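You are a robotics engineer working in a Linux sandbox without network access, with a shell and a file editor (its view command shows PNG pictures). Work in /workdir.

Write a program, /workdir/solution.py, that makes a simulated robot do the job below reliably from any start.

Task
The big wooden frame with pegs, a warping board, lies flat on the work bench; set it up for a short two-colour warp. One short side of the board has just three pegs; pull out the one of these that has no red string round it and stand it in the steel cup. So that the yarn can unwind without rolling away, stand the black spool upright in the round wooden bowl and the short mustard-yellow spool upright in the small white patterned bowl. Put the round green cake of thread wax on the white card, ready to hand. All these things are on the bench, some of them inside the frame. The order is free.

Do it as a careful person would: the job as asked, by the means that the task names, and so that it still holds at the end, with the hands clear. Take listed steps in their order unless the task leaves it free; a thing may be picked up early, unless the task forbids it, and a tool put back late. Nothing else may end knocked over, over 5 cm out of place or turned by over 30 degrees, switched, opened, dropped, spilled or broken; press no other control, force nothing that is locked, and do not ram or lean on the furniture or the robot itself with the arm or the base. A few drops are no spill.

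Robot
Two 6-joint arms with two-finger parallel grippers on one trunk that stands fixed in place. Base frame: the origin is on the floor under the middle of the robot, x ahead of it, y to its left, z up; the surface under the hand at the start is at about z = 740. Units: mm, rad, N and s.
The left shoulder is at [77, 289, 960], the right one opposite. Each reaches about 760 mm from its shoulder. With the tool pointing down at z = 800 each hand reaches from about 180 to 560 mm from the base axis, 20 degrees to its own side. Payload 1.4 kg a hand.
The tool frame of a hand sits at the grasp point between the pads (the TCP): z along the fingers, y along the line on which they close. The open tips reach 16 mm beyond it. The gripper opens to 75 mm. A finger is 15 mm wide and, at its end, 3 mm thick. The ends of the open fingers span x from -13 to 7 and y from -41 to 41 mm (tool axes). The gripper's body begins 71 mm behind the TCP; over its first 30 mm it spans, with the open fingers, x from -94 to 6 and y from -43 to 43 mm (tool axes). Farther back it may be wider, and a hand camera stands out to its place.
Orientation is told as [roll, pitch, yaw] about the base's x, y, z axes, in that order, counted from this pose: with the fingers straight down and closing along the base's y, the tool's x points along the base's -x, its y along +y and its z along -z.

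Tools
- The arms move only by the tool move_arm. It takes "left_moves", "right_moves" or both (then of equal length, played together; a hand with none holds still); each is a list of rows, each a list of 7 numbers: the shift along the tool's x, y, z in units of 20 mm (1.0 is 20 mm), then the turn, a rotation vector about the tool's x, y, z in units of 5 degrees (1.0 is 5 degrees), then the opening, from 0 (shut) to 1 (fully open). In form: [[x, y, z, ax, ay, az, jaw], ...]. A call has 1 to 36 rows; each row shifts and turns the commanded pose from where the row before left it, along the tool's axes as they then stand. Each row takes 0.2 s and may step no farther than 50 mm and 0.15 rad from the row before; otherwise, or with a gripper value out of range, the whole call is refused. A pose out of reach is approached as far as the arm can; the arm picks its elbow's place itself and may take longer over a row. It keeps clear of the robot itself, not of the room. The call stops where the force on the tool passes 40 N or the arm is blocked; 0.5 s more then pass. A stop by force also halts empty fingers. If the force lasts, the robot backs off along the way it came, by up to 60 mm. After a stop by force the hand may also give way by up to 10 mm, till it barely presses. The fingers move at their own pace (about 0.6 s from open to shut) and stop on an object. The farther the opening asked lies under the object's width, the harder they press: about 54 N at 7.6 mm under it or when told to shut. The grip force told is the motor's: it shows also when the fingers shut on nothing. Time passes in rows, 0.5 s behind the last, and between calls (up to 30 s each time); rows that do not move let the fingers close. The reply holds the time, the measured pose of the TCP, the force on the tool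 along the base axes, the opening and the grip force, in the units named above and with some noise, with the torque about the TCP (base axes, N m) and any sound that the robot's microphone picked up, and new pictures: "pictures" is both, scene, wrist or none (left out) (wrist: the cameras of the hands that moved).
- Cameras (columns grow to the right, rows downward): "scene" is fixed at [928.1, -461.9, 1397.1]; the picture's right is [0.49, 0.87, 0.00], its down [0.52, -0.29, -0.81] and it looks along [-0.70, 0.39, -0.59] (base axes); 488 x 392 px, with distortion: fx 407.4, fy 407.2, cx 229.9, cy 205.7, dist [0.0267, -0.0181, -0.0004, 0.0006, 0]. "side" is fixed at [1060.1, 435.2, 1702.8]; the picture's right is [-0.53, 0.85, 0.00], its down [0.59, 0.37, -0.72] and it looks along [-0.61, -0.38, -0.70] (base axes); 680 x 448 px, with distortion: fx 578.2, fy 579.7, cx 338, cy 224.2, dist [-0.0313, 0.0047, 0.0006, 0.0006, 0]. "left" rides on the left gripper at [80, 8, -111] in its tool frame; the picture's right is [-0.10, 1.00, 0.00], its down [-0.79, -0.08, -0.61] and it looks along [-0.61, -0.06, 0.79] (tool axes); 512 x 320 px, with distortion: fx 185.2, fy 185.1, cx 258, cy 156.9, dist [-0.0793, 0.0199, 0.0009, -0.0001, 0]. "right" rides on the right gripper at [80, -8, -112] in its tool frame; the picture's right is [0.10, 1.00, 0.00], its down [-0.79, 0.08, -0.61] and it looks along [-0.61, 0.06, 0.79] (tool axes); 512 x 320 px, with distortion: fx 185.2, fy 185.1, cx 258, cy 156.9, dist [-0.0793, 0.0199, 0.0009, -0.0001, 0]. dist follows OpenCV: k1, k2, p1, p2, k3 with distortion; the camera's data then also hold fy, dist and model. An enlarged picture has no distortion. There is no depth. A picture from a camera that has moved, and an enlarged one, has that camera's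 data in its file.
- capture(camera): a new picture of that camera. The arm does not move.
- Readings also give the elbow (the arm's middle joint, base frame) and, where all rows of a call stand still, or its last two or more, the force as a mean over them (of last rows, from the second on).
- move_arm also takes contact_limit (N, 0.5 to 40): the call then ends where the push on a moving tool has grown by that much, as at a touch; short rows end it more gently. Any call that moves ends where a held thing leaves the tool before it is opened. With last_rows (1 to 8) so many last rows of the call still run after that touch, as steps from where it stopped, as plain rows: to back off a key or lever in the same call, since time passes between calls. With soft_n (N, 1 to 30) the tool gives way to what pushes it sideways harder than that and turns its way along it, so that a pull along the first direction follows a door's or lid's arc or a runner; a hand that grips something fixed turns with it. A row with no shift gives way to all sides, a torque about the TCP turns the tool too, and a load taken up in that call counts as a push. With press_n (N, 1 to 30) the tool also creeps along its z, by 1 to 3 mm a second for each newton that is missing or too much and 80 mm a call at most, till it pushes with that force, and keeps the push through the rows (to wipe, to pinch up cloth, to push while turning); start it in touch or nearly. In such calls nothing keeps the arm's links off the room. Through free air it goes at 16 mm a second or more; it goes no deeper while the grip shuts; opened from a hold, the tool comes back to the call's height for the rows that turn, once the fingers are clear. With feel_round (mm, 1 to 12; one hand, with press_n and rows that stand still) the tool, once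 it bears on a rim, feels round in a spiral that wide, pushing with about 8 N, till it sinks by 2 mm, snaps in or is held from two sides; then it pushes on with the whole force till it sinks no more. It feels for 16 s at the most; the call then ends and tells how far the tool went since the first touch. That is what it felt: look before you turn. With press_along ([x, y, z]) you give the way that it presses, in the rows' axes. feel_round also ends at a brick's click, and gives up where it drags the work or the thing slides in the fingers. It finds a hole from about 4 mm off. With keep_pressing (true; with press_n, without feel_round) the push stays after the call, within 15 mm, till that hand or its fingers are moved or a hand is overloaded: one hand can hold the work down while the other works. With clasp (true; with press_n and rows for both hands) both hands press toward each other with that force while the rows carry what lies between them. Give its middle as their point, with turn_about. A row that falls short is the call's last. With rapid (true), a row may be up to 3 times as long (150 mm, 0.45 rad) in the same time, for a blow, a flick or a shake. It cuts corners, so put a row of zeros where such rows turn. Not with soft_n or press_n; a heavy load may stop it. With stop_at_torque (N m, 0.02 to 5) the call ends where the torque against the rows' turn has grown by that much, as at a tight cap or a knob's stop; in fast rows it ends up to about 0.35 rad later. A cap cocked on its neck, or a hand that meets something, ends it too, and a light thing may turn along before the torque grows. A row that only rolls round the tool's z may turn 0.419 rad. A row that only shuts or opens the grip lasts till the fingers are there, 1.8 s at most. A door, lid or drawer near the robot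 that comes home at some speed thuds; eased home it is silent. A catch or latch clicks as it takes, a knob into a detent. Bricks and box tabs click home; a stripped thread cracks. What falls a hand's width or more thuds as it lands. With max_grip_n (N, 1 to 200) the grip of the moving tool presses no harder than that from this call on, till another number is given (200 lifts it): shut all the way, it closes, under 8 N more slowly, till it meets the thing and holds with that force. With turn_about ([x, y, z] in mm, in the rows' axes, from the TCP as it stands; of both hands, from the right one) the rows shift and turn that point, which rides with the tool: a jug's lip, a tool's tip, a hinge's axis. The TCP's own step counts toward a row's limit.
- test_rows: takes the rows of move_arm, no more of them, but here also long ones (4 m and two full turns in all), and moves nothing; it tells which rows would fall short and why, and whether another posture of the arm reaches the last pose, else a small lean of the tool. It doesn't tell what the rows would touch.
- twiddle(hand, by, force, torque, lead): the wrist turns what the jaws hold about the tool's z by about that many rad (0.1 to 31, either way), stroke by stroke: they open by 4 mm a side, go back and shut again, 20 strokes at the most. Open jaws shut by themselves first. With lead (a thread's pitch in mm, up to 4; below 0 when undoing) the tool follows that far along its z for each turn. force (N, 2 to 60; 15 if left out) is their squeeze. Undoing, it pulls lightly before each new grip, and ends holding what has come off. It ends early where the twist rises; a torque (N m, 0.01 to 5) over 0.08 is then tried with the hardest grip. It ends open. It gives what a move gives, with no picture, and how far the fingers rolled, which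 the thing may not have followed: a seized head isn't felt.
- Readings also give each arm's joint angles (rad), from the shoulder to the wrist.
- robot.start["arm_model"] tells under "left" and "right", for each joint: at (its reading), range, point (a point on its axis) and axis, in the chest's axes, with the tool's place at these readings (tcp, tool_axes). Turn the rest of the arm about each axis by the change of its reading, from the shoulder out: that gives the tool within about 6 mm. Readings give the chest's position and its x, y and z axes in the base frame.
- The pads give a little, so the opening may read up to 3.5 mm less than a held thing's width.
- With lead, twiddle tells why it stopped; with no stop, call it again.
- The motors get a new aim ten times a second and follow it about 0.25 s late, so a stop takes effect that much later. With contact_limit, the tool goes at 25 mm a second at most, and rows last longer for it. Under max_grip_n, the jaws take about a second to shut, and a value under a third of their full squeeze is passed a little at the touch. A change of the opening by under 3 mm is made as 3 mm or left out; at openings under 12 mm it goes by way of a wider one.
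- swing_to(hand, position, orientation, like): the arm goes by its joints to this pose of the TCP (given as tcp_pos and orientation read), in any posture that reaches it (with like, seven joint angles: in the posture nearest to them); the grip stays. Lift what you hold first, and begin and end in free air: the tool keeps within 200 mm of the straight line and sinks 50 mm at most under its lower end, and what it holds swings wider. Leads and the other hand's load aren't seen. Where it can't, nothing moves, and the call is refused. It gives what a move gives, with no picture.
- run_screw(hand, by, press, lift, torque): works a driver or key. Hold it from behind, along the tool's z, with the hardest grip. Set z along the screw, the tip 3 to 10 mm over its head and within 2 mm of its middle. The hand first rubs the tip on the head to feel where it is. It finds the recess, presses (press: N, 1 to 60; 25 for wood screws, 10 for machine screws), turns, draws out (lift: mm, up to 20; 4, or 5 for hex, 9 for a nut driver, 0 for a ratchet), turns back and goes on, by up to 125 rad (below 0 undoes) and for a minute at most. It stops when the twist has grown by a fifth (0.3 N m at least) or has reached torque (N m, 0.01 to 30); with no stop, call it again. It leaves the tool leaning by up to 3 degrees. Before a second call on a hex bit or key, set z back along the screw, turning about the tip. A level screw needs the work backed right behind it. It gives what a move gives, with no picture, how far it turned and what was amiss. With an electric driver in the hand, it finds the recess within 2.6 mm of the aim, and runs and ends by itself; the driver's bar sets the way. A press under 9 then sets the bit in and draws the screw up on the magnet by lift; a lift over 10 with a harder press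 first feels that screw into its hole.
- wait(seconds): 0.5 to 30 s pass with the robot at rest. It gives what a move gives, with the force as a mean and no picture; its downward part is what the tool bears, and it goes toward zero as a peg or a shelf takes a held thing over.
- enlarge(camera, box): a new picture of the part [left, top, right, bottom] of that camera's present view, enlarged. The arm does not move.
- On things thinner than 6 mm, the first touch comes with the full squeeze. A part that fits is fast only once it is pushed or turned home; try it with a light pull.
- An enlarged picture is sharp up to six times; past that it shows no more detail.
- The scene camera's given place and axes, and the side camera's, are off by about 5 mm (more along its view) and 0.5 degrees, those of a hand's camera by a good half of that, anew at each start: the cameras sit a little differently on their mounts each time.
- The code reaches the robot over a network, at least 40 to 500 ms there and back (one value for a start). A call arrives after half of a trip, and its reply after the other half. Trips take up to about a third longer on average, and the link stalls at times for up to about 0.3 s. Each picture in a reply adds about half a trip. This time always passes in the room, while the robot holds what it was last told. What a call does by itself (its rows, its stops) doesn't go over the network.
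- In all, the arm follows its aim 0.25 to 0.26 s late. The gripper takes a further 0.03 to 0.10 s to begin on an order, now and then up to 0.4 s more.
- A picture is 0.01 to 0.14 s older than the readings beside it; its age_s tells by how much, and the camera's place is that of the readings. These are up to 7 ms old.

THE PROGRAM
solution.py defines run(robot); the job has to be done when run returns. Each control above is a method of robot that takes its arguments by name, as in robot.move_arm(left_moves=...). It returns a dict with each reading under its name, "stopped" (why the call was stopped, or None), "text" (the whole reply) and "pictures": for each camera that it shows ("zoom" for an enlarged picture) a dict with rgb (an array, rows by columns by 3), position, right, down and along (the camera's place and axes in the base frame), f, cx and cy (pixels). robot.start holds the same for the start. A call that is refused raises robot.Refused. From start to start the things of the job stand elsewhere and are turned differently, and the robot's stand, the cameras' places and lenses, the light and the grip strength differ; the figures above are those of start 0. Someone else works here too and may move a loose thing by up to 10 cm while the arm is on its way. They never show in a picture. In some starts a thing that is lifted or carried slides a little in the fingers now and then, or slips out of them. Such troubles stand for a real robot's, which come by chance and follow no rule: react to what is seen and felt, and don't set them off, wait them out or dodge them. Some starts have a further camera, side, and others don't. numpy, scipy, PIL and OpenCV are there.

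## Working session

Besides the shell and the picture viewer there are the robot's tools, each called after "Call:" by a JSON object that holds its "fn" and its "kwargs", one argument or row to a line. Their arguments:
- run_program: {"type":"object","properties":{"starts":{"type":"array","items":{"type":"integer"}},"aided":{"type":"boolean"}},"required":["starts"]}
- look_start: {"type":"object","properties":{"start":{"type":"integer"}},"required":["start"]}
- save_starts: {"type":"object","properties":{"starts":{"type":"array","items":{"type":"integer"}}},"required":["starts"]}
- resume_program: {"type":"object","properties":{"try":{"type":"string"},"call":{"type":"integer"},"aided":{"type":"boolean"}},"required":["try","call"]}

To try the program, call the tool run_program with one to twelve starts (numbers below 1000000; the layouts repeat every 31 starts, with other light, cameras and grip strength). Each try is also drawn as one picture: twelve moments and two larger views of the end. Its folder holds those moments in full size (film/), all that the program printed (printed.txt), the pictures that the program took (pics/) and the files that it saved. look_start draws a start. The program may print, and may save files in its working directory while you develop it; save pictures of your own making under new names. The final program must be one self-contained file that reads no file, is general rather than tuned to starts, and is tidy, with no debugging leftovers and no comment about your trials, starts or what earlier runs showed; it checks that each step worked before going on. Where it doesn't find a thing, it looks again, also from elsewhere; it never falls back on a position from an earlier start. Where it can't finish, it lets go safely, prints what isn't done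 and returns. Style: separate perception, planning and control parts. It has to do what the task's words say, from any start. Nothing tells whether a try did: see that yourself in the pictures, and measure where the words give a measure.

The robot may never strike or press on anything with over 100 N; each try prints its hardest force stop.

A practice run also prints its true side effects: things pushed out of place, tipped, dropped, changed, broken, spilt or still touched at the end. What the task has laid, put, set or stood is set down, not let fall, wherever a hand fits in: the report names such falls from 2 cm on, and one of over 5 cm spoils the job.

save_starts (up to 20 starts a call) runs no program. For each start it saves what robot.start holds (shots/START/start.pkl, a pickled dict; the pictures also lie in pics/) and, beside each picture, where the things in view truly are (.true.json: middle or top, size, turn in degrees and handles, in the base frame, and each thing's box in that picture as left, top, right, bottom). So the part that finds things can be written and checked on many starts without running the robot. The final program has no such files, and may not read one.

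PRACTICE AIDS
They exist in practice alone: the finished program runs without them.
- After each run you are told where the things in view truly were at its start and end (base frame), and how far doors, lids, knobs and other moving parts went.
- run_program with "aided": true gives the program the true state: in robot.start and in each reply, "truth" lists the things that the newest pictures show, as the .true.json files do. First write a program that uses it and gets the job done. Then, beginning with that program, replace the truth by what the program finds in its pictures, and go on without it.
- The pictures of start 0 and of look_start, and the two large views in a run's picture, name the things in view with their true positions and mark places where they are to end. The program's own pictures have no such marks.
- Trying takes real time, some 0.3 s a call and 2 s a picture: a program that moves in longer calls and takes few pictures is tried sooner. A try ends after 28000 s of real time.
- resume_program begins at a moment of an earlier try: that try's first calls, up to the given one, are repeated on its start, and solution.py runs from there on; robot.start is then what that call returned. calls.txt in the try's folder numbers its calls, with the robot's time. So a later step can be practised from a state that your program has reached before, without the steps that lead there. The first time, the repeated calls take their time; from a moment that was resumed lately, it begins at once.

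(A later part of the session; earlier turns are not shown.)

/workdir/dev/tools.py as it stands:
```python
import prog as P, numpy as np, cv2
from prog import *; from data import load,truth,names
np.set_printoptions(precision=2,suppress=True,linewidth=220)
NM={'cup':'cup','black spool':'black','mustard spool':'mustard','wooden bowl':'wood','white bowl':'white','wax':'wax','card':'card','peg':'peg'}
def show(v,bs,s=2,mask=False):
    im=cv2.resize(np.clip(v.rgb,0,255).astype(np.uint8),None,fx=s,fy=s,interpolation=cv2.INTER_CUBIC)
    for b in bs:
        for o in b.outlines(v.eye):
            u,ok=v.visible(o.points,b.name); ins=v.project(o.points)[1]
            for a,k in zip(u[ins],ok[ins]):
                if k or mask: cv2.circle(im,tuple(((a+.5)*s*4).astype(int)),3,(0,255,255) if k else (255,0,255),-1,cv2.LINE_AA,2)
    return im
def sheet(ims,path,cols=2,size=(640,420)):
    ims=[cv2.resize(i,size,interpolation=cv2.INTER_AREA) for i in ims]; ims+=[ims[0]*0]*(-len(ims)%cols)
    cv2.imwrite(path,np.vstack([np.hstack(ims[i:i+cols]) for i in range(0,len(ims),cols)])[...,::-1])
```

Call:
{"fn": "run_program", "kwargs": {
  "starts": [401,402,403,404,405,406,407,408],
  "aided": true
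}}

```text
start 401: the program ran to its end; ended at 246 s after 163 calls; force stops 0; side effects: none; picture: runs/022_start401/film.png
truly, at the start (base frame, mm): idle peg middle [430.0, -144.0, 863.0], turned -90.0 degrees; steel cup top [410.0, 100.0, 744.0], turned -90.0 degrees; yarn spool middle [420.0, 260.0, 797.0], turned -90.0 degrees; wooden bowl top [550.0, 190.0, 747.0], turned -90.0 degrees; yarn spool middle [351.0, -258.0, 779.0], turned -164.0 degrees; patterned bowl top [370.0, -351.0, 744.0], turned 89.0 degrees; wax cake middle [470.0, 0.0, 748.0], turned -90.0 degrees; warp card middle [560.0, 70.0, 740.0], turned -86.0 degrees; patterned bowl middle [370.0, -351.0, 768.0], turned 89.0 degrees; steel cup middle [410.0, 100.0, 798.0], turned -90.0 degrees; wooden bowl middle [550.0, 190.0, 770.0], turned -90.0 degrees; end counter middle [600.0, -520.0, 757.0], turned -90.0 degrees; count key middle [612.0, -535.0, 775.0], slid to -0.0 (shut 0.0, open 4.0); warping board middle [565.0, 295.0, 776.0], turned -90.0 degrees
truly, at the end (base frame, mm): idle peg middle [414.0, 98.0, 832.0], turned -65.0 degrees; steel cup top [410.0, 100.0, 744.0], turned -90.0 degrees; yarn spool middle [555.0, 187.0, 803.0], turned -97.0 degrees; wooden bowl top [550.0, 190.0, 747.0], turned -90.0 degrees; yarn spool middle [369.0, -349.0, 782.0], turned -127.0 degrees; patterned bowl top [370.0, -351.0, 744.0], turned 89.0 degrees; wax cake middle [564.0, 67.0, 749.0], turned -113.0 degrees; warp card middle [560.0, 70.0, 740.0], turned -86.0 degrees; patterned bowl middle [370.0, -351.0, 768.0], turned 89.0 degrees; start ring middle [528.0, 437.0, 743.0], turned -90.0 degrees; idle peg middle [362.0, 743.0, 840.0], turned -90.0 degrees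; steel cup middle [410.0, 100.0, 798.0], turned -90.0 degrees; warping board middle [564.0, 295.0, 776.0], turned -90.0 degrees; idle peg middle [431.0, 743.0, 841.0], turned -90.0 degrees; end counter middle [600.0, -520.0, 757.0], turned -90.0 degrees; wooden bowl middle [550.0, 190.0, 770.0], turned -90.0 degrees
truly, parts that move: count key slides from 0 (shut) to 4 (open) mm: -0 at the start, -0 to -0 on the way, -0 at the end; tool drawer slides from 0 (shut) to 300 (open) mm: 0 at the start, 0 to 0 on the way, 0 at the end; zero key slides from 0 (shut) to 4 (open) mm: -0 at the start, -0 to -0 on the way, -0 at the end
undone [] cpu 32 calls 163 wax [ 4. -3.] t0 bla [ 5. -3.] t0 mus [-1.  2.] t0 peg [ 4. -2.] t0

start 402: the program ran to its end; ended at 491 s after 351 calls; force stops 0; side effects: none; picture: runs/022_start402/film.png
truly, at the start (base frame, mm): idle peg middle [430.0, -94.0, 863.0], turned -90.0 degrees; steel cup top [410.0, 150.0, 744.0], turned -90.0 degrees; yarn spool middle [420.0, 310.0, 797.0], turned -90.0 degrees; wooden bowl top [550.0, 240.0, 747.0], turned -90.0 degrees; yarn spool middle [332.0, -251.0, 779.0], turned -117.0 degrees; patterned bowl top [445.0, -202.0, 744.0], turned -91.0 degrees; wax cake middle [470.0, 50.0, 748.0], turned -90.0 degrees; warp card middle [560.0, 120.0, 740.0], turned -86.0 degrees; steel cup middle [410.0, 150.0, 798.0], turned -90.0 degrees; wooden bowl middle [550.0, 240.0, 770.0], turned -90.0 degrees; patterned bowl middle [445.0, -202.0, 768.0], turned -91.0 degrees; warping board middle [565.0, 345.0, 776.0], turned -90.0 degrees; zero key middle [612.0, -451.0, 775.0], slid to -0.0 (shut 0.0, open 4.0); end counter middle [600.0, -470.0, 757.0], turned -90.0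 degrees; count key middle [612.0, -485.0, 775.0], slid to -0.0 (shut 0.0, open 4.0); old warp slip middle [565.0, -25.0, 740.0], its own corners [[533.0, 41.0, 740.0], [522.0, -85.0, 740.0], [597.0, -92.0, 740.0], [608.0, 35.0, 740.0]], 100% lying open
truly, at the end (base frame, mm): idle peg middle [411.0, 149.0, 832.0], turned -67.0 degrees; steel cup top [410.0, 150.0, 744.0], turned -90.0 degrees; yarn spool middle [429.0, 25.0, 797.0], turned -130.0 degrees; wooden bowl top [550.0, 240.0, 747.0], turned -90.0 degrees; yarn spool middle [444.0, -199.0, 782.0], turned 176.0 degrees; patterned bowl top [445.0, -202.0, 744.0], turned -91.0 degrees; wax cake middle [560.0, 119.0, 749.0], turned -113.0 degrees; warp card middle [560.0, 120.0, 740.0], turned -86.0 degrees; steel cup middle [410.0, 150.0, 798.0], turned -90.0 degrees; patterned bowl middle [445.0, -202.0, 768.0], turned -91.0 degrees; warping board middle [564.0, 345.0, 776.0], turned -90.0 degrees; start ring middle [528.0, 487.0, 743.0], turned -90.0 degrees; wooden bowl middle [550.0, 240.0, 770.0], turned -90.0 degrees; zero key middle [612.0, -451.0, 775.0], slid to -0.0 (shut 0.0, open 4.0); end counter middle [600.0, -470.0, 757.0], turned -90.0 degrees; count key middle [612.0, -485.0, 775.0], slid to -0.0 (shut 0.0, open 4.0)
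truly, parts that move: zero key slides from 0 (shut) to 4 (open) mm: -0 at the start, -0 to -0 on the way, -0 at the end; count key slides from 0 (shut) to 4 (open) mm: -0 at the start, -0 to -0 on the way, -0 at the end; tool drawer slides from 0 (shut) to 300 (open) mm: 0 at the start, 0 to 0 on the way, 0 at the end
Setback: the wooden bowl is not where it was.
Setback: the wooden bowl is not where it was.
Setback: the wooden bowl is not where it was.
Setback: the wooden bowl is not where it was.
Setback: the wooden bowl is not where it was.
Setback: the wooden bowl is not where it was.
Setback: the wooden bowl is not where it was.
Setback: the wooden bowl is not where it was.
Setback: the wooden bowl is not where it was.
Setback: the wooden bowl is not where it was.
Setback: the wooden bowl is not where it was.
Setback: the wooden bowl is not where it was.
Setback: the wooden bowl is not where it was.
Setback: the wooden bowl is not where it was.
Setback: the wooden bowl is not where it was.
Not done: the black spool is not at the wooden bowl.
undone ['black spool'] cpu 83 calls 351 wax [ 0. -1.] t0 bla [-121. -215.] t0 mus [-1.  3.] t0 peg [ 1. -1.] t0

start 403: the program ran to its end; ended at 279 s after 162 calls; force stops 0; side effects: none; picture: runs/022_start403/film.png
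truly, at the start (base frame, mm): idle peg middle [380.0, -144.0, 863.0], turned -90.0 degrees; steel cup top [360.0, 100.0, 744.0], turned -90.0 degrees; yarn spool middle [370.0, 260.0, 797.0], turned -90.0 degrees; wooden bowl top [500.0, 190.0, 747.0], turned -90.0 degrees; yarn spool middle [252.0, -371.0, 779.0], turned 102.0 degrees; patterned bowl top [389.0, -298.0, 744.0], turned 145.0 degrees; wax cake middle [420.0, 0.0, 748.0], turned -90.0 degrees; warp card middle [510.0, 70.0, 740.0], turned -86.0 degrees; steel cup middle [360.0, 100.0, 798.0], turned -90.0 degrees; patterned bowl middle [389.0, -298.0, 768.0], turned 145.0 degrees; end peg middle [587.0, -145.0, 866.0], turned -90.0 degrees; wooden bowl middle [500.0, 190.0, 770.0], turned -90.0 degrees; old warp slip middle [515.0, -75.0, 740.0], its own corners [[483.0, -9.0, 740.0], [472.0, -135.0, 740.0], [547.0, -142.0, 740.0], [558.0, -15.0, 740.0]], 100% lying open; pencil middle [550.0, -165.0, 744.0], turned -2.0 degrees; turning peg middle [656.0, -145.0, 872.0], turned -90.0 degrees; tool drawer middle [386.0, -218.0, 626.0], slid to 0.0 (shut 0.0, open 300.0)
truly, at the end (base frame, mm): idle peg middle [361.0, 100.0, 832.0], turned -67.0 degrees; steel cup top [360.0, 100.0, 744.0], turned -90.0 degrees; yarn spool middle [503.0, 186.0, 803.0], turned -98.0 degrees; wooden bowl top [500.0, 190.0, 747.0], turned -90.0 degrees; yarn spool middle [390.0, -298.0, 782.0], turned 139.0 degrees; patterned bowl top [389.0, -298.0, 744.0], turned 145.0 degrees; wax cake middle [512.0, 68.0, 749.0], turned -120.0 degrees; warp card middle [510.0, 70.0, 740.0], turned -86.0 degrees; patterned bowl middle [389.0, -298.0, 768.0], turned 145.0 degrees; start ring middle [478.0, 437.0, 743.0],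 turned -90.0 degrees; warping board middle [515.0, 295.0, 776.0], turned -90.0 degrees; steel cup middle [360.0, 100.0, 798.0], turned -90.0 degrees; zero key middle [562.0, -501.0, 775.0], slid to -0.0 (shut 0.0, open 4.0); idle peg middle [312.0, 743.0, 840.0], turned -90.0 degrees; end counter middle [550.0, -520.0, 757.0], turned -90.0 degrees; wooden bowl middle [500.0, 190.0, 770.0], turned -90.0 degrees
truly, parts that move: tool drawer slides from 0 (shut) to 300 (open) mm: 0 at the start, 0 to 0 on the way, 0 at the end; zero key slides from 0 (shut) to 4 (open) mm: -0 at the start, -0 to -0 on the way, -0 at the end; count key slides from 0 (shut) to 4 (open) mm: -0 at the start, -0 to -0 on the way, -0 at the end; shuttle drawer slides from 0 (shut) to 300 (open) mm: 0 at the start, 0 to 0 on the way, 0 at the end
undone [] cpu 37 calls 162 wax [ 2. -2.] t0 bla [ 3. -4.] t0 mus [1. 0.] t0 peg [1. 0.] t0

start 404: the program ran to its end; ended at 384 s after 267 calls; force stops 0; side effects: none; picture: runs/022_start404/film.png
truly, at the start (base frame, mm): idle peg middle [430.0, -144.0, 863.0], turned -90.0 degrees; steel cup top [410.0, 100.0, 744.0], turned -90.0 degrees; yarn spool middle [420.0, 260.0, 797.0], turned -90.0 degrees; wooden bowl top [550.0, 190.0, 747.0], turned -90.0 degrees; yarn spool middle [358.0, -245.0, 779.0], turned 26.0 degrees; patterned bowl top [372.0, -353.0, 744.0], turned -110.0 degrees; wax cake middle [470.0, 0.0, 748.0], turned -90.0 degrees; warp card middle [560.0, 70.0, 740.0], turned -86.0 degrees; steel cup middle [410.0, 100.0, 798.0], turned -90.0 degrees; patterned bowl middle [372.0, -353.0, 768.0], turned -110.0 degrees; wooden bowl middle [550.0, 190.0, 770.0], turned -90.0 degrees;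 warping board middle [565.0, 295.0, 776.0], turned -90.0 degrees; zero key middle [612.0, -501.0, 775.0], slid to -0.0 (shut 0.0, open 4.0); end counter middle [600.0, -520.0, 757.0], turned -90.0 degrees; count key middle [612.0, -535.0, 775.0], slid to -0.0 (shut 0.0, open 4.0); spare peg middle [615.0, 293.0, 753.0], turned -90.0 degrees
truly, at the end (base frame, mm): idle peg middle [414.0, 100.0, 832.0], turned -67.0 degrees; steel cup top [410.0, 100.0, 744.0], turned -90.0 degrees; yarn spool middle [553.0, 187.0, 803.0], turned -98.0 degrees; wooden bowl top [550.0, 190.0, 747.0], turned -90.0 degrees; yarn spool middle [371.0, -352.0, 782.0], turned -22.0 degrees; patterned bowl top [372.0, -353.0, 744.0], turned -110.0 degrees; wax cake middle [562.0, 70.0, 749.0], turned -121.0 degrees; warp card middle [561.0, 71.0, 740.0], turned -86.0 degrees; patterned bowl middle [372.0, -353.0, 768.0], turned -110.0 degrees; start ring middle [528.0, 437.0, 743.0], turned -90.0 degrees; idle peg middle [362.0, 743.0, 840.0], turned -90.0 degrees; steel cup middle [410.0, 100.0, 798.0], turned -90.0 degrees; warping board middle [564.0, 295.0, 776.0], turned -90.0 degrees; idle peg middle [431.0, 743.0, 841.0], turned -90.0 degrees; zero key middle [612.0, -501.0, 775.0], slid to -0.0 (shut 0.0, open 4.0); wooden bowl middle [550.0, 190.0, 770.0], turned -90.0 degrees
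truly, parts that move: zero key slides from 0 (shut) to 4 (open) mm: -0 at the start, -0 to -0 on the way, -0 at the end; count key slides from 0 (shut) to 4 (open) mm: -0 at the start, -0 to -0 on the way, -0 at the end; tool drawer slides from 0 (shut) to 300 (open) mm: 0 at the start, 0 to 0 on the way, 0 at the end; shuttle drawer slides from 0 (shut) to 300 (open) mm: 0 at the start, 0 to 0 on the way, 0 at the end
Setback: the mustard spool is not where it was.
Setback: the wooden bowl is not where it was.
Setback: the wooden bowl is not where it was.
Not done: the black spool is not at the wooden bowl.
undone ['black spool'] cpu 60 calls 267 wax [ 1. -1.] t0 bla [ 3. -3.] t0 mus [-1.  1.] t0 peg [4. 0.] t0

start 405: the program ran to its end; ended at 253 s after 183 calls; force stops 0; side effects: none; picture: runs/022_start405/film.png
truly, at the start (base frame, mm): idle peg middle [430.0, -144.0, 863.0], turned -90.0 degrees; steel cup top [410.0, 100.0, 744.0], turned -90.0 degrees; yarn spool middle [420.0, 260.0, 797.0], turned -90.0 degrees; wooden bowl top [550.0, 190.0, 747.0], turned -90.0 degrees; yarn spool middle [283.0, -323.0, 779.0], turned 94.0 degrees; patterned bowl top [461.0, -311.0, 744.0], turned -173.0 degrees; wax cake middle [470.0, 0.0, 748.0], turned -90.0 degrees; warp card middle [560.0, 70.0, 740.0], turned -86.0 degrees; steel cup middle [410.0, 100.0, 798.0], turned -90.0 degrees; patterned bowl middle [461.0, -311.0, 768.0], turned -173.0 degrees; wooden bowl middle [550.0, 190.0, 770.0], turned -90.0 degrees; zero key middle [612.0, -501.0, 775.0], slid to -0.0 (shut 0.0, open 4.0); end counter middle [600.0, -520.0, 757.0], turned -90.0 degrees; count key middle [612.0, -535.0, 775.0], slid to -0.0 (shut 0.0, open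 4.0); old warp slip middle [565.0, -75.0, 740.0], its own corners [[533.0, -9.0, 740.0], [522.0, -135.0, 740.0], [597.0, -142.0, 740.0], [608.0, -15.0, 740.0]], 100% lying open
truly, at the end (base frame, mm): idle peg middle [412.0, 99.0, 832.0], turned -66.0 degrees; steel cup top [410.0, 100.0, 744.0], turned -90.0 degrees; yarn spool middle [553.0, 185.0, 803.0], turned -97.0 degrees; wooden bowl top [550.0, 190.0, 747.0], turned -90.0 degrees; yarn spool middle [462.0, -309.0, 782.0], turned 102.0 degrees; patterned bowl top [460.0, -310.0, 744.0], turned -172.0 degrees; wax cake middle [560.0, 69.0, 749.0], turned -113.0 degrees; warp card middle [560.0, 70.0, 740.0], turned -86.0 degrees; patterned bowl middle [460.0, -310.0, 768.0], turned -172.0 degrees; start ring middle [528.0, 437.0, 743.0], turned -90.0 degrees; steel cup middle [410.0, 100.0, 798.0], turned -90.0 degrees; warping board middle [565.0, 295.0, 776.0], turned -90.0 degrees; zero key middle [612.0, -501.0, 775.0], slid to -0.0 (shut 0.0, open 4.0); wooden bowl middle [550.0, 190.0, 770.0], turned -90.0 degrees; end counter middle [600.0, -520.0, 757.0], turned -90.0 degrees; count key middle [612.0, -535.0, 775.0], slid to -0.0 (shut 0.0, open 4.0)
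truly, parts that move: zero key slides from 0 (shut) to 4 (open) mm: -0 at the start, -0 to -0 on the way, -0 at the end; count key slides from 0 (shut) to 4 (open) mm: -0 at the start, -0 to -0 on the way, -0 at the end; shuttle drawer slides from 0 (shut) to 300 (open) mm: 0 at the start, 0 to 0 on the way, 0 at the end; tool drawer slides from 0 (shut) to 300 (open) mm: 0 at the start, 0 to 0 on the way, 0 at the end
undone [] cpu 37 calls 183 wax [ 0. -1.] t0 bla [ 3. -5.] t0 mus [2. 1.] t0 peg [ 2. -1.] t0

start 406: the program ran to its end; ended at 257 s after 154 calls; force stops 0; side effects: none; picture: runs/022_start406/film.png
truly, at the start (base frame, mm): idle peg middle [430.0, -144.0, 863.0], turned -90.0 degrees; steel cup top [410.0, 100.0, 744.0], turned -90.0 degrees; yarn spool middle [420.0, 260.0, 797.0], turned -90.0 degrees; wooden bowl top [550.0, 190.0, 747.0], turned -90.0 degrees; yarn spool middle [318.0, -292.0, 779.0], turned 2.0 degrees; patterned bowl top [425.0, -344.0, 744.0], turned 0.0 degrees; wax cake middle [470.0, 0.0, 748.0], turned -90.0 degrees; warp card middle [560.0, 70.0, 740.0], turned -86.0 degrees; steel cup middle [410.0, 100.0, 798.0], turned -90.0 degrees; patterned bowl middle [425.0, -344.0, 768.0], turned 0.0 degrees; wooden bowl middle [550.0, 190.0, 770.0], turned -90.0 degrees; zero key middle [612.0, -501.0, 775.0], slid to -0.0 (shut 0.0, open 4.0); end counter middle [600.0, -520.0, 757.0], turned -90.0 degrees; count key middle [612.0, -535.0, 775.0], slid to -0.0 (shut 0.0, open 4.0); warping board middle [565.0, 295.0, 776.0], turned -90.0 degrees; old warp slip middle [565.0, -75.0, 740.0], its own corners [[533.0, -9.0, 740.0], [522.0, -135.0, 740.0], [597.0, -142.0, 740.0], [608.0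, -15.0, 740.0]], 100% lying open
truly, at the end (base frame, mm): idle peg middle [412.0, 102.0, 832.0], turned -60.0 degrees; steel cup top [410.0, 100.0, 744.0], turned -90.0 degrees; yarn spool middle [552.0, 186.0, 803.0], turned -98.0 degrees; wooden bowl top [550.0, 190.0, 747.0], turned -90.0 degrees; yarn spool middle [426.0, -343.0, 782.0], turned -87.0 degrees; patterned bowl top [425.0, -344.0, 744.0], turned 0.0 degrees; wax cake middle [564.0, 69.0, 749.0], turned -113.0 degrees; warp card middle [565.0, 72.0, 740.0], turned -86.0 degrees; patterned bowl middle [425.0, -344.0, 768.0], turned 0.0 degrees; start ring middle [528.0, 437.0, 743.0], turned -90.0 degrees; idle peg middle [362.0, 743.0, 840.0], turned -90.0 degrees; steel cup middle [410.0, 100.0, 798.0], turned -90.0 degrees; warping board middle [564.0, 295.0, 776.0], turned -90.0 degrees; idle peg middle [431.0, 743.0, 841.0], turned -90.0 degrees; zero key middle [612.0, -501.0, 775.0], slid to -0.0 (shut 0.0, open 4.0); end counter middle [600.0, -520.0, 757.0], turned -90.0 degrees
truly, parts that move: zero key slides from 0 (shut) to 4 (open) mm: -0 at the start, -0 to -0 on the way, -0 at the end; count key slides from 0 (shut) to 4 (open) mm: -0 at the start, -0 to -0 on the way, -0 at the end; tool drawer slides from 0 (shut) to 300 (open) mm: 0 at the start, 0 to 0 on the way, 0 at the end
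undone [] cpu 34 calls 154 wax [-1. -3.] t0 bla [ 2. -4.] t0 mus [1. 1.] t0 peg [2. 2.] t0

start 407: the program ran to its end; ended at 289 s after 172 calls; force stops 0; side effects: none; picture: runs/022_start407/film.png
truly, at the start (base frame, mm): idle peg middle [430.0, -144.0, 863.0], turned -90.0 degrees; steel cup top [410.0, 100.0, 744.0], turned -90.0 degrees; yarn spool middle [420.0, 260.0, 797.0], turned -90.0 degrees; wooden bowl top [550.0, 190.0, 747.0], turned -90.0 degrees; yarn spool middle [319.0, -303.0, 779.0], turned -91.0 degrees; patterned bowl top [428.0, -340.0, 744.0], turned 86.0 degrees; wax cake middle [470.0, 0.0, 748.0], turned -90.0 degrees; warp card middle [560.0, 70.0, 740.0], turned -86.0 degrees; steel cup middle [410.0, 100.0, 798.0], turned -90.0 degrees; patterned bowl middle [428.0, -340.0, 768.0], turned 86.0 degrees; wooden bowl middle [550.0, 190.0, 770.0], turned -90.0 degrees; warping board middle [565.0, 295.0, 776.0], turned -90.0 degrees; old warp slip middle [565.0, -75.0, 740.0], its own corners [[533.0, -9.0, 740.0], [522.0, -135.0, 740.0], [597.0, -142.0, 740.0], [608.0, -15.0, 740.0]], 100% lying open; zero key middle [612.0, -501.0, 775.0], slid to -0.0 (shut 0.0, open 4.0); end counter middle [600.0, -520.0, 757.0], turned -90.0 degrees; count key middle [612.0, -535.0, 775.0], slid to -0.0 (shut 0.0, open 4.0)
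truly, at the end (base frame, mm): idle peg middle [414.0, 98.0, 832.0], turned -63.0 degrees; steel cup top [410.0, 100.0, 744.0], turned -90.0 degrees; yarn spool middle [554.0, 187.0, 803.0], turned -97.0 degrees; wooden bowl top [550.0, 190.0, 747.0], turned -90.0 degrees; yarn spool middle [428.0, -339.0, 782.0], turned -173.0 degrees; patterned bowl top [428.0, -340.0, 744.0], turned 86.0 degrees; wax cake middle [561.0, 68.0, 749.0], turned -113.0 degrees; warp card middle [560.0, 70.0, 740.0], turned -86.0 degrees; patterned bowl middle [428.0, -340.0, 768.0], turned 86.0 degrees; start ring middle [528.0, 437.0, 743.0], turned -90.0 degrees; steel cup middle [410.0, 100.0, 798.0], turned -90.0 degrees; warping board middle [564.0, 295.0, 776.0], turned -90.0 degrees; idle peg middle [362.0, 743.0, 840.0], turned -90.0 degrees; zero key middle [612.0, -501.0, 775.0], slid to -0.0 (shut 0.0, open 4.0); end counter middle [600.0, -520.0, 757.0], turned -90.0 degrees; idle peg middle [431.0, 743.0, 841.0], turned -90.0 degrees
truly, parts that move: zero key slides from 0 (shut) to 4 (open) mm: -0 at the start, -0 to -0 on the way, -0 at the end; count key slides from 0 (shut) to 4 (open) mm: -0 at the start, -0 to -0 on the way, -0 at the end; shuttle drawer slides from 0 (shut) to 300 (open) mm: 0 at the start, 0 to 0 on the way, 0 at the end; tool drawer slides from 0 (shut) to 300 (open) mm: 0 at the start, 0 to 0 on the way, 0 at the end; yarn scale tare button slides from 0 (shut) to 2 (open) mm: -0 at the start, -0 to -0 on the way, -0 at the end
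undone [] cpu 37 calls 172 wax [ 1. -2.] t0 bla [ 4. -3.] t0 mus [0. 1.] t0 peg [ 4. -2.] t0

start 408: the program ran to its end; ended at 320 s after 181 calls; force stops 0; side effects: none; picture: runs/022_start408/film.png
truly, at the start (base frame, mm): idle peg middle [380.0, -144.0, 863.0], turned -90.0 degrees; steel cup top [360.0, 100.0, 744.0], turned -90.0 degrees; yarn spool middle [370.0, 260.0, 797.0], turned -90.0 degrees; wooden bowl top [500.0, 190.0, 747.0], turned -90.0 degrees; yarn spool middle [230.0, -265.0, 779.0], turned 131.0 degrees; patterned bowl top [380.0, -332.0, 744.0], turned -79.0 degrees; wax cake middle [420.0, 0.0, 748.0], turned -90.0 degrees; warp card middle [510.0, 70.0, 740.0], turned -86.0 degrees; steel cup middle [360.0, 100.0, 798.0], turned -90.0 degrees; patterned bowl middle [380.0, -332.0, 768.0], turned -79.0 degrees; end peg middle [587.0, -145.0, 866.0], turned -90.0 degrees; pencil middle [550.0, -165.0, 744.0], turned -2.0 degrees; old warp slip middle [515.0, -75.0, 740.0], its own corners [[483.0, -9.0, 740.0], [472.0, -135.0, 740.0], [547.0, -142.0, 740.0], [558.0, -15.0, 740.0]], 100% lying open; turning peg middle [656.0, -145.0, 872.0], turned -90.0 degrees; woven sample middle [577.0, -302.0, 741.0], its own corners [[471.0, -194.0, 742.0], [476.0, -411.0, 741.0], [676.0, -407.0, 741.0], [671.0, -190.0, 741.0]], 100% lying open; tool drawer middle [386.0, -218.0, 626.0], slid to 0.0 (shut 0.0, open 300.0)
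truly, at the end (base frame, mm): idle peg middle [363.0, 98.0, 832.0], turned -71.0 degrees; steel cup top [360.0, 100.0, 744.0], turned -90.0 degrees; yarn spool middle [503.0, 186.0, 803.0], turned -97.0 degrees; wooden bowl top [500.0, 190.0, 747.0], turned -90.0 degrees; yarn spool middle [378.0, -331.0, 782.0], turned -146.0 degrees; patterned bowl top [380.0, -332.0, 744.0], turned -79.0 degrees; wax cake middle [510.0, 68.0, 749.0], turned -88.0 degrees; warp card middle [510.0, 70.0, 740.0], turned -86.0 degrees; patterned bowl middle [380.0, -332.0, 768.0], turned -79.0 degrees; start ring middle [478.0, 437.0, 743.0], turned -90.0 degrees; warping board middle [514.0, 295.0, 776.0], turned -90.0 degrees; idle peg middle [312.0, 743.0, 840.0], turned -90.0 degrees; steel cup middle [360.0, 100.0, 798.0], turned -90.0 degrees; zero key middle [562.0, -501.0, 775.0], slid to -0.0 (shut 0.0, open 4.0); idle peg middle [381.0, 743.0, 841.0], turned -90.0 degrees; end counter middle [550.0, -520.0, 757.0], turned -90.0 degrees
truly, parts that move: tool drawer slides from 0 (shut) to 300 (open) mm: 0 at the start, 0 to 0 on the way, 0 at the end; zero key slides from 0 (shut) to 4 (open) mm: -0 at the start, -0 to -0 on the way, -0 at the end; count key slides from 0 (shut) to 4 (open) mm: -0 at the start, -0 to -0 on the way, -0 at the end
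Setback: it slipped out of the fingers.
undone [] cpu 40 calls 181 wax [ 0. -2.] t0 bla [ 3. -4.] t0 mus [-2.  1.] t0 peg [ 3. -2.] t0
```

```bash
cd /workdir; cut -c1-190 runs/022_start402/trace.txt | grep -v "settle\|lowered" | head -60; cat dev/t_x.py; cat dev/wr.py | head -40
```

```text
[0 0s] look scene  cpu 1.5  sight bla,car,cup,mus,wax,whi,woo | white [-12.6   8.5   0. ] tilt 0/0 cup [-9.   7.9 -0.5] tilt 0/0 black [-6.6  6.  -0.5] tilt 0/0 musta [-12.2   8.5  -0.5] til
[0 0s] look scene,right,left  cpu 1.7  sight bla,car,cup,mus,wax,whi,woo | white [-12.4   8.3   0. ] tilt 0/0 cup [-7.6  7.4 -0.5] tilt 0/0 black [-6.2  5.8 -0.5] tilt 0/0 musta [-11.7   9.1
[0 0s] pegs True [3.4 8.9 2.3 2.1 7.  6.4 3.4]
[0 0s] look scene,right,left  cpu 3.9  sight bla,car,cup,mus,wax,whi,woo | 
[3 0s] redness [[0.07], [0.05], [1.34]]
[4 13s] travel left [250. 400. 985.] h0 t0 off [-0.2 -1.2 -1.7]
[5 17s] travel right [ 507.5 -141.7  935.8] h51 t30 off [-0.  -2.8  1.9]
[7 17s] look right,scene  cpu 0.9  sight bla,car,cup,wax,whi,woo | 
[7 17s] pegs False [5.5 9.2 1.5 1.9 7.2 6.2 1.7]
[8 23s] travel right [ 250. -410.  985.] h0 t0 off [ 4.1  0.4 -0.5]
[9 27s] travel left [ 459.1   23.3 1011.6] h-51 t30 off [-0.1  3.   3.6]
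[11 27s] look left,scene  cpu 0.3  sight bla,car,cup,mus,wax,whi,woo | 
[11 27s] pegs True [4.1 9.1 0.9 1.9 7.6 8.1 2.5]
[17 27s] redness [[0.05, 0.08], [1.07, 0.06], [None, 1.34]]
[17 27s] ==== transfer ('wax',)
[19 35s] travel left [430.   68.8 885. ] h-22 t19 off [-0.8 -1.   0.8]
[20 35s] look left  cpu 0.3  sight car,cup,peg,wax | 
[23 39s] look left  cpu 0.3  sight wax | 
[25 42s] look left  cpu 0.2  sight wax | 
[29 45s] look left  cpu 0.2  sight wax | 
[30 49s] closed 36.5
[32 54s] travel left [515.1 162.5 870. ] h-45 t19 off [-0.  -1.2  2.8]
[33 54s] look left  cpu 0.3  sight car,peg | wax [ 5.7 -0.1 -0.2] tilt 0/1
[34 54s] load support 0.95 hold [ 4.5 -2.9 20.4] tilt 0.5 open 36.4 wax [ 2.8 -1.3  1.5] tilt 0/1
[36 59s] look left  cpu 0.2  sight  | 
[37 59s] look left,scene  cpu 0.3  sight bla,car,mus,peg,whi | 
[38 59s] load support 0.96 hold [ 4.8 -3.2 20.6] tilt 0.8 open 36.4 wax [ 2.  -1.4  1.9] tilt 0/0
[40 61s] look left  cpu 0.2  sight  | 
[41 61s] look left,scene  cpu 0.4  sight bla,car,mus,peg,whi | 
[49 72s] look left  cpu 0.2  sight car,peg,wax | 
[49 72s] ==== transfer ('black spool',)
[51 79s] travel left [372.7 316.2 895.8] h0 t25 off [-0.3 -2.2 -2. ]
[52 79s] look left  cpu 0.3  sight bla,cup,wax | 
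[55 82s] look left  cpu 0.3  sight bla,cup,wax | wax [ 3.9 -2.6 -0.2] tilt 0/0 woode [ 4.5 -1.9 -0. ] tilt 0/0
[57 84s] look left  cpu 0.2  sight bla,cup,wax | woode [ 4.6 -2.  -0. ] tilt 0/0
[61 88s] look left  cpu 0.2  sight bla,wax | woode [ 4.6 -1.9 -0. ] tilt 0/0
[62 90s] closed 46.9
[64 95s] travel left [492.3 250.7 900.2] h-7 t25 off [-2.8  1.7 -0.4]
[65 95s] look left  cpu 0.2  sight car,wax | wax [ 3.8 -2.5 -0.2] tilt 0/0 woode [ 4.6 -1.9 -0. ] tilt 0/0
[66 95s] look left,scene  cpu 0.4  sight car,cup,mus,peg,wax,whi | 
[66 95s] Setback: the wooden bowl is not where it was.
[71 100s] look left,right,scene  cpu 1.0  sight car,cup,mus,peg,wax,whi,woo | 
[71 100s] ==== transfer ('black spool',)
[72 104s] travel left [491.6 251.3 900.2] h-7 t25 off [-1.1  0.1  3.3]
[73 104s] look left  cpu 0.3  sight car,wax | 
[74 104s] look left,scene  cpu 0.5  sight car,cup,mus,peg,wax,whi | 
[74 104s] Setback: the wooden bowl is not where it was.
[79 109s] look left,right,scene  cpu 1.1  sight car,cup,mus,peg,wax,whi,woo | 
[79 109s] ==== transfer ('black spool',)
[80 113s] travel left [491.7 251.3 900.2] h-7 t25 off [-1.7 -0.1  2.8]
[81 113s] look left  cpu 0.2  sight car,wax | 
[82 113s] look left,scene  cpu 0.4  sight car,cup,mus,peg,wax,whi | 
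[82 113s] Setback: the wooden bowl is not where it was.
[87 118s] look left,right,scene  cpu 1.1  sight car,cup,mus,peg,wax,whi,woo | 
[87 118s] ==== transfer ('black spool',)
[88 121s] travel left [491.6 251.4 900.2] h-7 t25 off [-1.5  0.1  4.4]
[89 121s] look left  cpu 0.2  sight car,wax | 
[90 121s] look left,scene  cpu 0.4  sight car,cup,mus,peg,wax,whi | 
[90 121s] Setback: the wooden bowl is not where it was.
[95 126s] look left,right,scene  cpu 1.1  sight car,cup,mus,peg,wax,whi,woo | 
from wr import *
ims=[]
def hook(W,i,V,Z):
    if i in eval(sys.argv[2]): ims.extend(show(v,W.solids(),2,True) for v in (V or [])+Z)
replay(sys.argv[1],max(eval(sys.argv[2])),9999,hook)
sheet(ims,'../viz/a.png',3,(600,390))
"""World replay: feeds a recorded try's pictures and readings into a fresh World, whatever the control flow was."""
import sys; sys.path.insert(0,'/workdir/dev')
from devsol import *; import devsol as D
from tools import show, sheet
def replay(name, upto=10**6, first=0, hook=None):
    log=load_log(name); W=World(log[0][2]); D._take_truth(log[0][2]); D._STATE['quiet']=first>0
    latest={c:W.view(c,p) for c,p in log[0][2]['pictures'].items()}
    W.survey(list(latest.values())); group=[]; zooms=[]; jaw={'left':1,'right':1}; pend=None
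    W.things['peg']=Body('peg',W.pegs.pop(0).pose,IN_HOLE); W.sought.append('peg'); W.in_progress=True
    for i,(n,k,r) in enumerate(log[1:upto+1],1):
        D._STATE['call']=i; D._STATE['quiet']=i<first; D._take_truth(r)
        nxt=log[i+1] if i+1<len(log) else ('end',{},{})
        if n=='move_arm':
            side='left' if 'left_moves' in k else 'right'; h=W.hands[side]; j=k[side+'_moves'][-1][6]
            if j>0 and h.load:
                t=h.load; g=W.things.get(GOALS[t.name]); h.load=None
                if g: t.pose=frame(origin=t.foot*FLAT+g.floor*UP); t.freedom=LEANING if g.shape.floor else STANDING
            for x in W.hands.values(): x.read(r)
            if h.load and not h.grips(h.load): W.lose_load(h); note('LOST')
            if j==0 and jaw[side]>0:
                c=[t for t in W.things.values() if t.name in GOALS]+W.pegs
                t=min(c,key=lambda t:t.distance(h.pose[:3,3]))
                if t in W.pegs: W.pegs.remove(t); t=W.things['peg']=Body('peg',t.pose,IN_HOLE); W.sought.append('peg')
                if h.grips(t): h.take(t)
            jaw[side]=j
        elif n=='capture':
            v=W.view(k['camera'],r['pictures'][k['camera']]); latest[v.camera]=v; group.append(v)
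            if nxt[0]!='capture': W.update(group); pend=group; group=[]
        elif n=='enlarge':
            zooms.append(W.view(k['camera'],r['pictures']['zoom'],True))
        if n!='move_arm' and nxt[0] in('move_arm','end') or i==upto:
            for h in W.hands.values():
                if h.load and zooms: W.fit_load(h,[latest[h.side]]+zooms)
            if hook: hook(W,i,pend,zooms)
            if i<upto: zooms=[]; pend=None
    return W,pend,zooms,latest
if __name__=='__main__':
    W,V,Z,L=replay(sys.argv[1],int(sys.argv[3]),int(sys.argv[2]))
    if V or Z: sheet([show(v,W.solids(),2,True) for v in (V or [])+Z],'/workdir/viz/a.png')
```

```bash
cd /workdir; cut -c1-190 runs/022_start404/trace.txt | grep -v "settle\|lowered\|travel" | tail -n +18 | head -90; echo; grep -B8 -A14 LOST runs/022_start408/trace.txt | cut -c1-200
```

```text
[37 55s] look left  cpu 0.2  sight car,peg,wax | 
[37 55s] ==== transfer ('black spool',)
[40 61s] look left  cpu 0.3  sight bla,cup,wax,woo | 
[44 66s] look left  cpu 0.3  sight bla,cup,wax | 
[46 68s] look left  cpu 0.2  sight bla,cup,wax | 
[52 73s] look left  cpu 0.2  sight bla,cup,wax | 
[53 76s] closed 46.7
[56 81s] look left  cpu 0.2  sight car,cup,wax,woo | black [-2.5 -1.2  8.7] tilt 0/2
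[57 81s] load support 0.85 hold [30.2  1.2 74.6] tilt 1.0 open 46.4 black [-1.5 -0.5  4. ] tilt 1/2
[59 84s] look left  cpu 0.2  sight car,wax | 
[60 84s] look left,scene  cpu 0.4  sight car,cup,mus,peg,wax,whi | black [-3.2  0.5  4.2] tilt 0/2
[61 84s] load support 0.87 hold [30.4  1.1 75.6] tilt 0.4 open 46.4 black [-2.7  0.5  3.3] tilt 0/2
[63 88s] look left  cpu 0.2  sight car,wax | black [-2.7  1.2  4.1] tilt 0/2
[64 88s] look left,scene  cpu 0.4  sight car,cup,mus,peg,wax,whi | black [-3.7  1.8  4.5] tilt 0/2
[73 100s] look left  cpu 0.2  sight bla,car,wax | black [-4.6  4.   3.2] tilt 1/0
[73 100s] ==== transfer ('mustard spool',)
[77 109s] look right  cpu 0.2  sight car,mus,wax,whi | black [-4.6  4.   3.2] tilt 1/0 musta [-6. -3. -0.] tilt 0/1
[79 112s] look right  cpu 0.2  sight wax,whi | black [-4.6  4.   3.2] tilt 1/0 musta [-52. -35.  -0.] tilt 0/0
[80 112s] look right,scene  cpu 0.8 MISSING ['mustard spool'] sight bla,car,cup,peg,wax,whi | 
[80 112s] Setback: the mustard spool is not where it was.
[85 117s] look left,right,scene  cpu 3.0  sight bla,car,cup,mus,peg,wax,whi,woo | 
[85 117s] ==== transfer ('mustard spool',)
[88 128s] look right  cpu 0.2  sight mus,peg,wax | 
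[91 132s] look right  cpu 0.2  sight mus | 
[93 134s] look right  cpu 0.2  sight mus | 
[98 139s] look right  cpu 0.2  sight mus | 
[99 142s] closed 47.0
[102 148s] look right  cpu 0.7  sight  | 
[103 148s] look right,scene  cpu 0.9  sight bla,car,cup,peg,wax,whi | 
[104 148s] load support 0.69 hold [24.6 -1.6 45.5] tilt 2.0 open 47.0 musta [ 0.7  0.5 -0.2] tilt 2/1
[107 153s] look right  cpu 0.2  sight peg,whi | 
[108 153s] load support 0.72 hold [24.8 -2.2 44.5] tilt 0.3 open 47.0 musta [0.9 1.2 0.4] tilt 0/2
[110 156s] look right  cpu 0.6  sight  | 
[111 156s] look right,scene  cpu 0.7  sight bla,car,cup,peg,wax,woo | 
[119 168s] look right  cpu 0.7  sight  | 
[120 168s] look right,scene  cpu 0.4  sight bla,car,cup,mus,peg,wax,woo | 
[120 168s] ==== transfer ('peg',)
[124 180s] look left  cpu 0.2  sight peg,whi | woode [45.1  8.5 -0. ] tilt 0/0
[126 182s] look left  cpu 0.2  sight peg,whi | woode [45.1  8.5 -0. ] tilt 0/0
[128 184s] look left  cpu 0.2  sight peg,whi | 
[133 189s] look left  cpu 0.2  sight peg,whi | 
[134 192s] closed 14.1
[134 192s] pull
[154 238s] pulled
[155 238s] frame moved [ 0.  -0.  -0.1 -0.3  0.2  0. ]
[157 243s] look left  cpu 0.2  sight bla,cup,wax | woode [45.1  8.5 -0. ] tilt 0/0
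[158 243s] load support 0.88 hold [ 85.8   1.4 109.1] tilt 1.2 open 14.0 peg [-1.9 -0.8 -0.6] tilt 1/1
[161 247s] look left  cpu 0.2  sight bla,wax,whi | woode [45.1  8.5 -0. ] tilt 0/0
[162 247s] look left,scene  cpu 0.4  sight bla,car,cup,mus,wax,whi | woode [45.1  8.5 -0. ] tilt 0/0
[163 247s] load support 0.91 hold [ 84.6   1.3 109.5] tilt 0.5 open 14.0 peg [-2.6 -0.8  0.8] tilt 0/1
[165 252s] look left  cpu 0.2  sight bla,cup | woode [45.1  8.5 -0. ] tilt 0/0
[176 265s] look left  cpu 0.3  sight bla,cup | woode [45.1  8.5 -0. ] tilt 0/0
[177 265s] look left,scene  cpu 0.4  sight bla,car,cup,mus,peg,wax,whi | woode [45.1  8.5 -0. ] tilt 0/0
[179 270s] look scene  cpu 0.2  sight bla,car,cup,mus,wax,woo | woode [44.6  8.7 -0. ] tilt 0/0
[179 270s] ==== transfer ('wax',)
[179 270s] ==== transfer ('black spool',)
[182 276s] look left  cpu 0.2  sight bla,car,wax | black [-5.8  3.3  3.4] tilt 1/0 woode [44.6  8.7 -0. ] tilt 0/0
[184 278s] look left  cpu 0.2  sight bla,car,wax | black [-6.   3.5  4.2] tilt 1/0 woode [44.6  8.7 -0. ] tilt 0/0
[186 280s] look left  cpu 0.2  sight bla,car,wax | black [-6.4  3.8  3.8] tilt 1/0 woode [44.6  8.7 -0. ] tilt 0/0
[192 286s] look left  cpu 0.2  sight bla,car,wax | black [-4.1  2.5  4.1] tilt 2/0 woode [44.6  8.7 -0. ] tilt 0/0
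[193 289s] closed 46.6
[196 295s] look left  cpu 0.2  sight car,wax | black [-4.4  0.3  3.9] tilt 0/3 woode [44.6  8.7 -0. ] tilt 0/0
[197 295s] look left,scene  cpu 0.6  sight car,cup,mus,wax,woo | black [-5.2  0.4  4.2] tilt 0/3
[197 295s] Setback: the wooden bowl is not where it was.
[202 300s] look left,right,scene  cpu 0.6  sight car,cup,mus,peg,wax,whi,woo | black [-6.1 -0.   4.7] tilt 0/3
[202 300s] ==== transfer ('black spool',)
[204 304s] look left  cpu 0.2  sight car,wax,woo | black [-4.9 -0.1  3.7] tilt 1/4
[205 304s] load support 0.84 hold [28.4 -0.7 71.8] tilt 0.7 open 46.6 black [-3.2  0.5  0.6] tilt 0/4
[208 308s] look left  cpu 0.2  sight car,wax | 
[209 308s] look left,scene  cpu 0.4  sight car,cup,mus,wax | 
[210 308s] load support 0.81 hold [27.2 -1.5 72.5] tilt 0.4 open 46.6 black [-2.8  0.2  1.1] tilt 0/4
[212 312s] look left  cpu 0.2  sight car,wax | 
[213 312s] look left,scene  cpu 0.4  sight car,cup,mus,wax | 
[221 323s] look left  cpu 0.3  sight bla,car,wax | black [-4.8  2.3  2.4] tilt 0/0
[221 323s] ==== transfer ('mustard spool',)
[221 323s] ==== transfer ('peg',)
[223 327s] look scene  cpu 0.3  sight bla,car,cup,mus,wax,woo | woode [43.7  6.9 -0. ] tilt 0/0
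[223 327s] ==== transfer ('wax',)
[223 327s] ==== transfer ('black spool',)
[226 333s] look left  cpu 0.2  sight bla,car,wax | woode [43.7  6.9 -0. ] tilt 0/0
[228 336s] look left  cpu 0.2  sight bla,car,wax | black [-4.1  1.5  3.5] tilt 1/0 woode [43.7  6.9 -0. ] tilt 0/0
[230 338s] look left  cpu 0.2  sight bla,car,wax | black [-4.9  1.8  3.5] tilt 2/0 woode [43.7  6.9 -0. ] tilt 0/0
[235 342s] look left  cpu 0.2  sight bla,car,wax | black [-5.4  1.9  3.1] tilt 2/0 woode [43.7  6.9 -0. ] tilt 0/0
[236 344s] closed 46.6
[239 351s] look left  cpu 0.2  sight car,wax | black [-5.7  1.1  3.4] tilt 0/3 woode [43.7  6.9 -0. ] tilt 0/0
[240 351s] look left,scene  cpu 0.5  sight car,cup,mus,wax | black [-6.6  1.2  3.8] tilt 0/3 woode [43.7  7.8 -0. ] tilt 0/0
[240 351s] Setback: the wooden bowl is not where it was.
[245 356s] look left,right,scene  cpu 1.0  sight car,cup,mus,wax,whi,woo | black [-7.2  0.4  5. ] tilt 0/3
[245 356s] ==== transfer ('black spool',)
[247 360s] look left  cpu 0.2  sight car,wax,woo | black [-6.8  1.1  2.6] tilt 1/4

[7 21s] look left  cpu 0.2  sight car,cup,peg,wax,whi,woo | 
[9 26s] settle [412.   -2.  801.9] h-15 t15 off [ 2.  -0.3 -0.7] [ 0.  -0.2 -0.3] lag [ 1.4 -3.4  5.6]
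[10 26s] look left  cpu 0.2  sight car,wax | 
[12 29s] look left  cpu 0.2  sight car,wax | 
[15 34s] lowered   off [0.9 0.1 1. ] [-0.1 -0.1 -0. ] lag [ 2.2 -2.1  5.8]
[16 34s] look left  cpu 0.2  sight car,wax | 
[17 38s] closed 37.3
[19 45s] STOPPED stopped in row 8 (left hand): the held thing left the tool; the commanded pose is now the measured one
[19 45s] LOST wax [465.2  80.2 865.1] h-39 t13
[19 45s] Setback: it slipped out of the fingers.
[25 50s] look left,right,scene  cpu 1.4  sight car,cup,mus,peg,wax,whi,woo | 
[25 50s] ==== transfer ('wax',)
[27 58s] travel left [444.6  67.4 885. ] h-67 t9 off [2.6 1.8 0.8]
[28 58s] look left  cpu 0.2  sight car,cup,wax | 
[30 63s] settle [447.9  60.  802.9] h-67 t9 off [-0.9 -0.4 -1.3] [ 0.1  0.1 -0.2] lag [3.4 1.7 4.9]
[31 63s] look left  cpu 0.2  sight car,cup,wax | 
[33 66s] look left  cpu 0.2  sight car,wax | 
[36 71s] lowered   off [-0.5  0.   1.2] [0.  0.1 0.1] lag [3.5 0.1 5.6]
[37 71s] look left  cpu 0.2  sight car,wax | 
[38 75s] closed 36.2
[40 80s] travel left [476.1 102.6 870. ] h-44 t15 off [-2.7  0.9 -9.6]
[41 80s] look left  cpu 0.2  sight cup,peg,woo | 
[42 80s] look left,scene  cpu 0.3  sight car,cup,mus,peg,whi,woo | 
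```

```bash
cd /workdir/dev; export OMP_NUM_THREADS=1; sed -i 's/^    log=load_log(name); W=World/    log=load_log(name)\n    if not any(k.get("camera")=="side" for _,k,_ in log): log[0][2]["pictures"].pop("side",None)\n    W=World/' wr.py; python t_x.py 022_start402 "[66,71]" | tail -3
```

```text
(no output)
```

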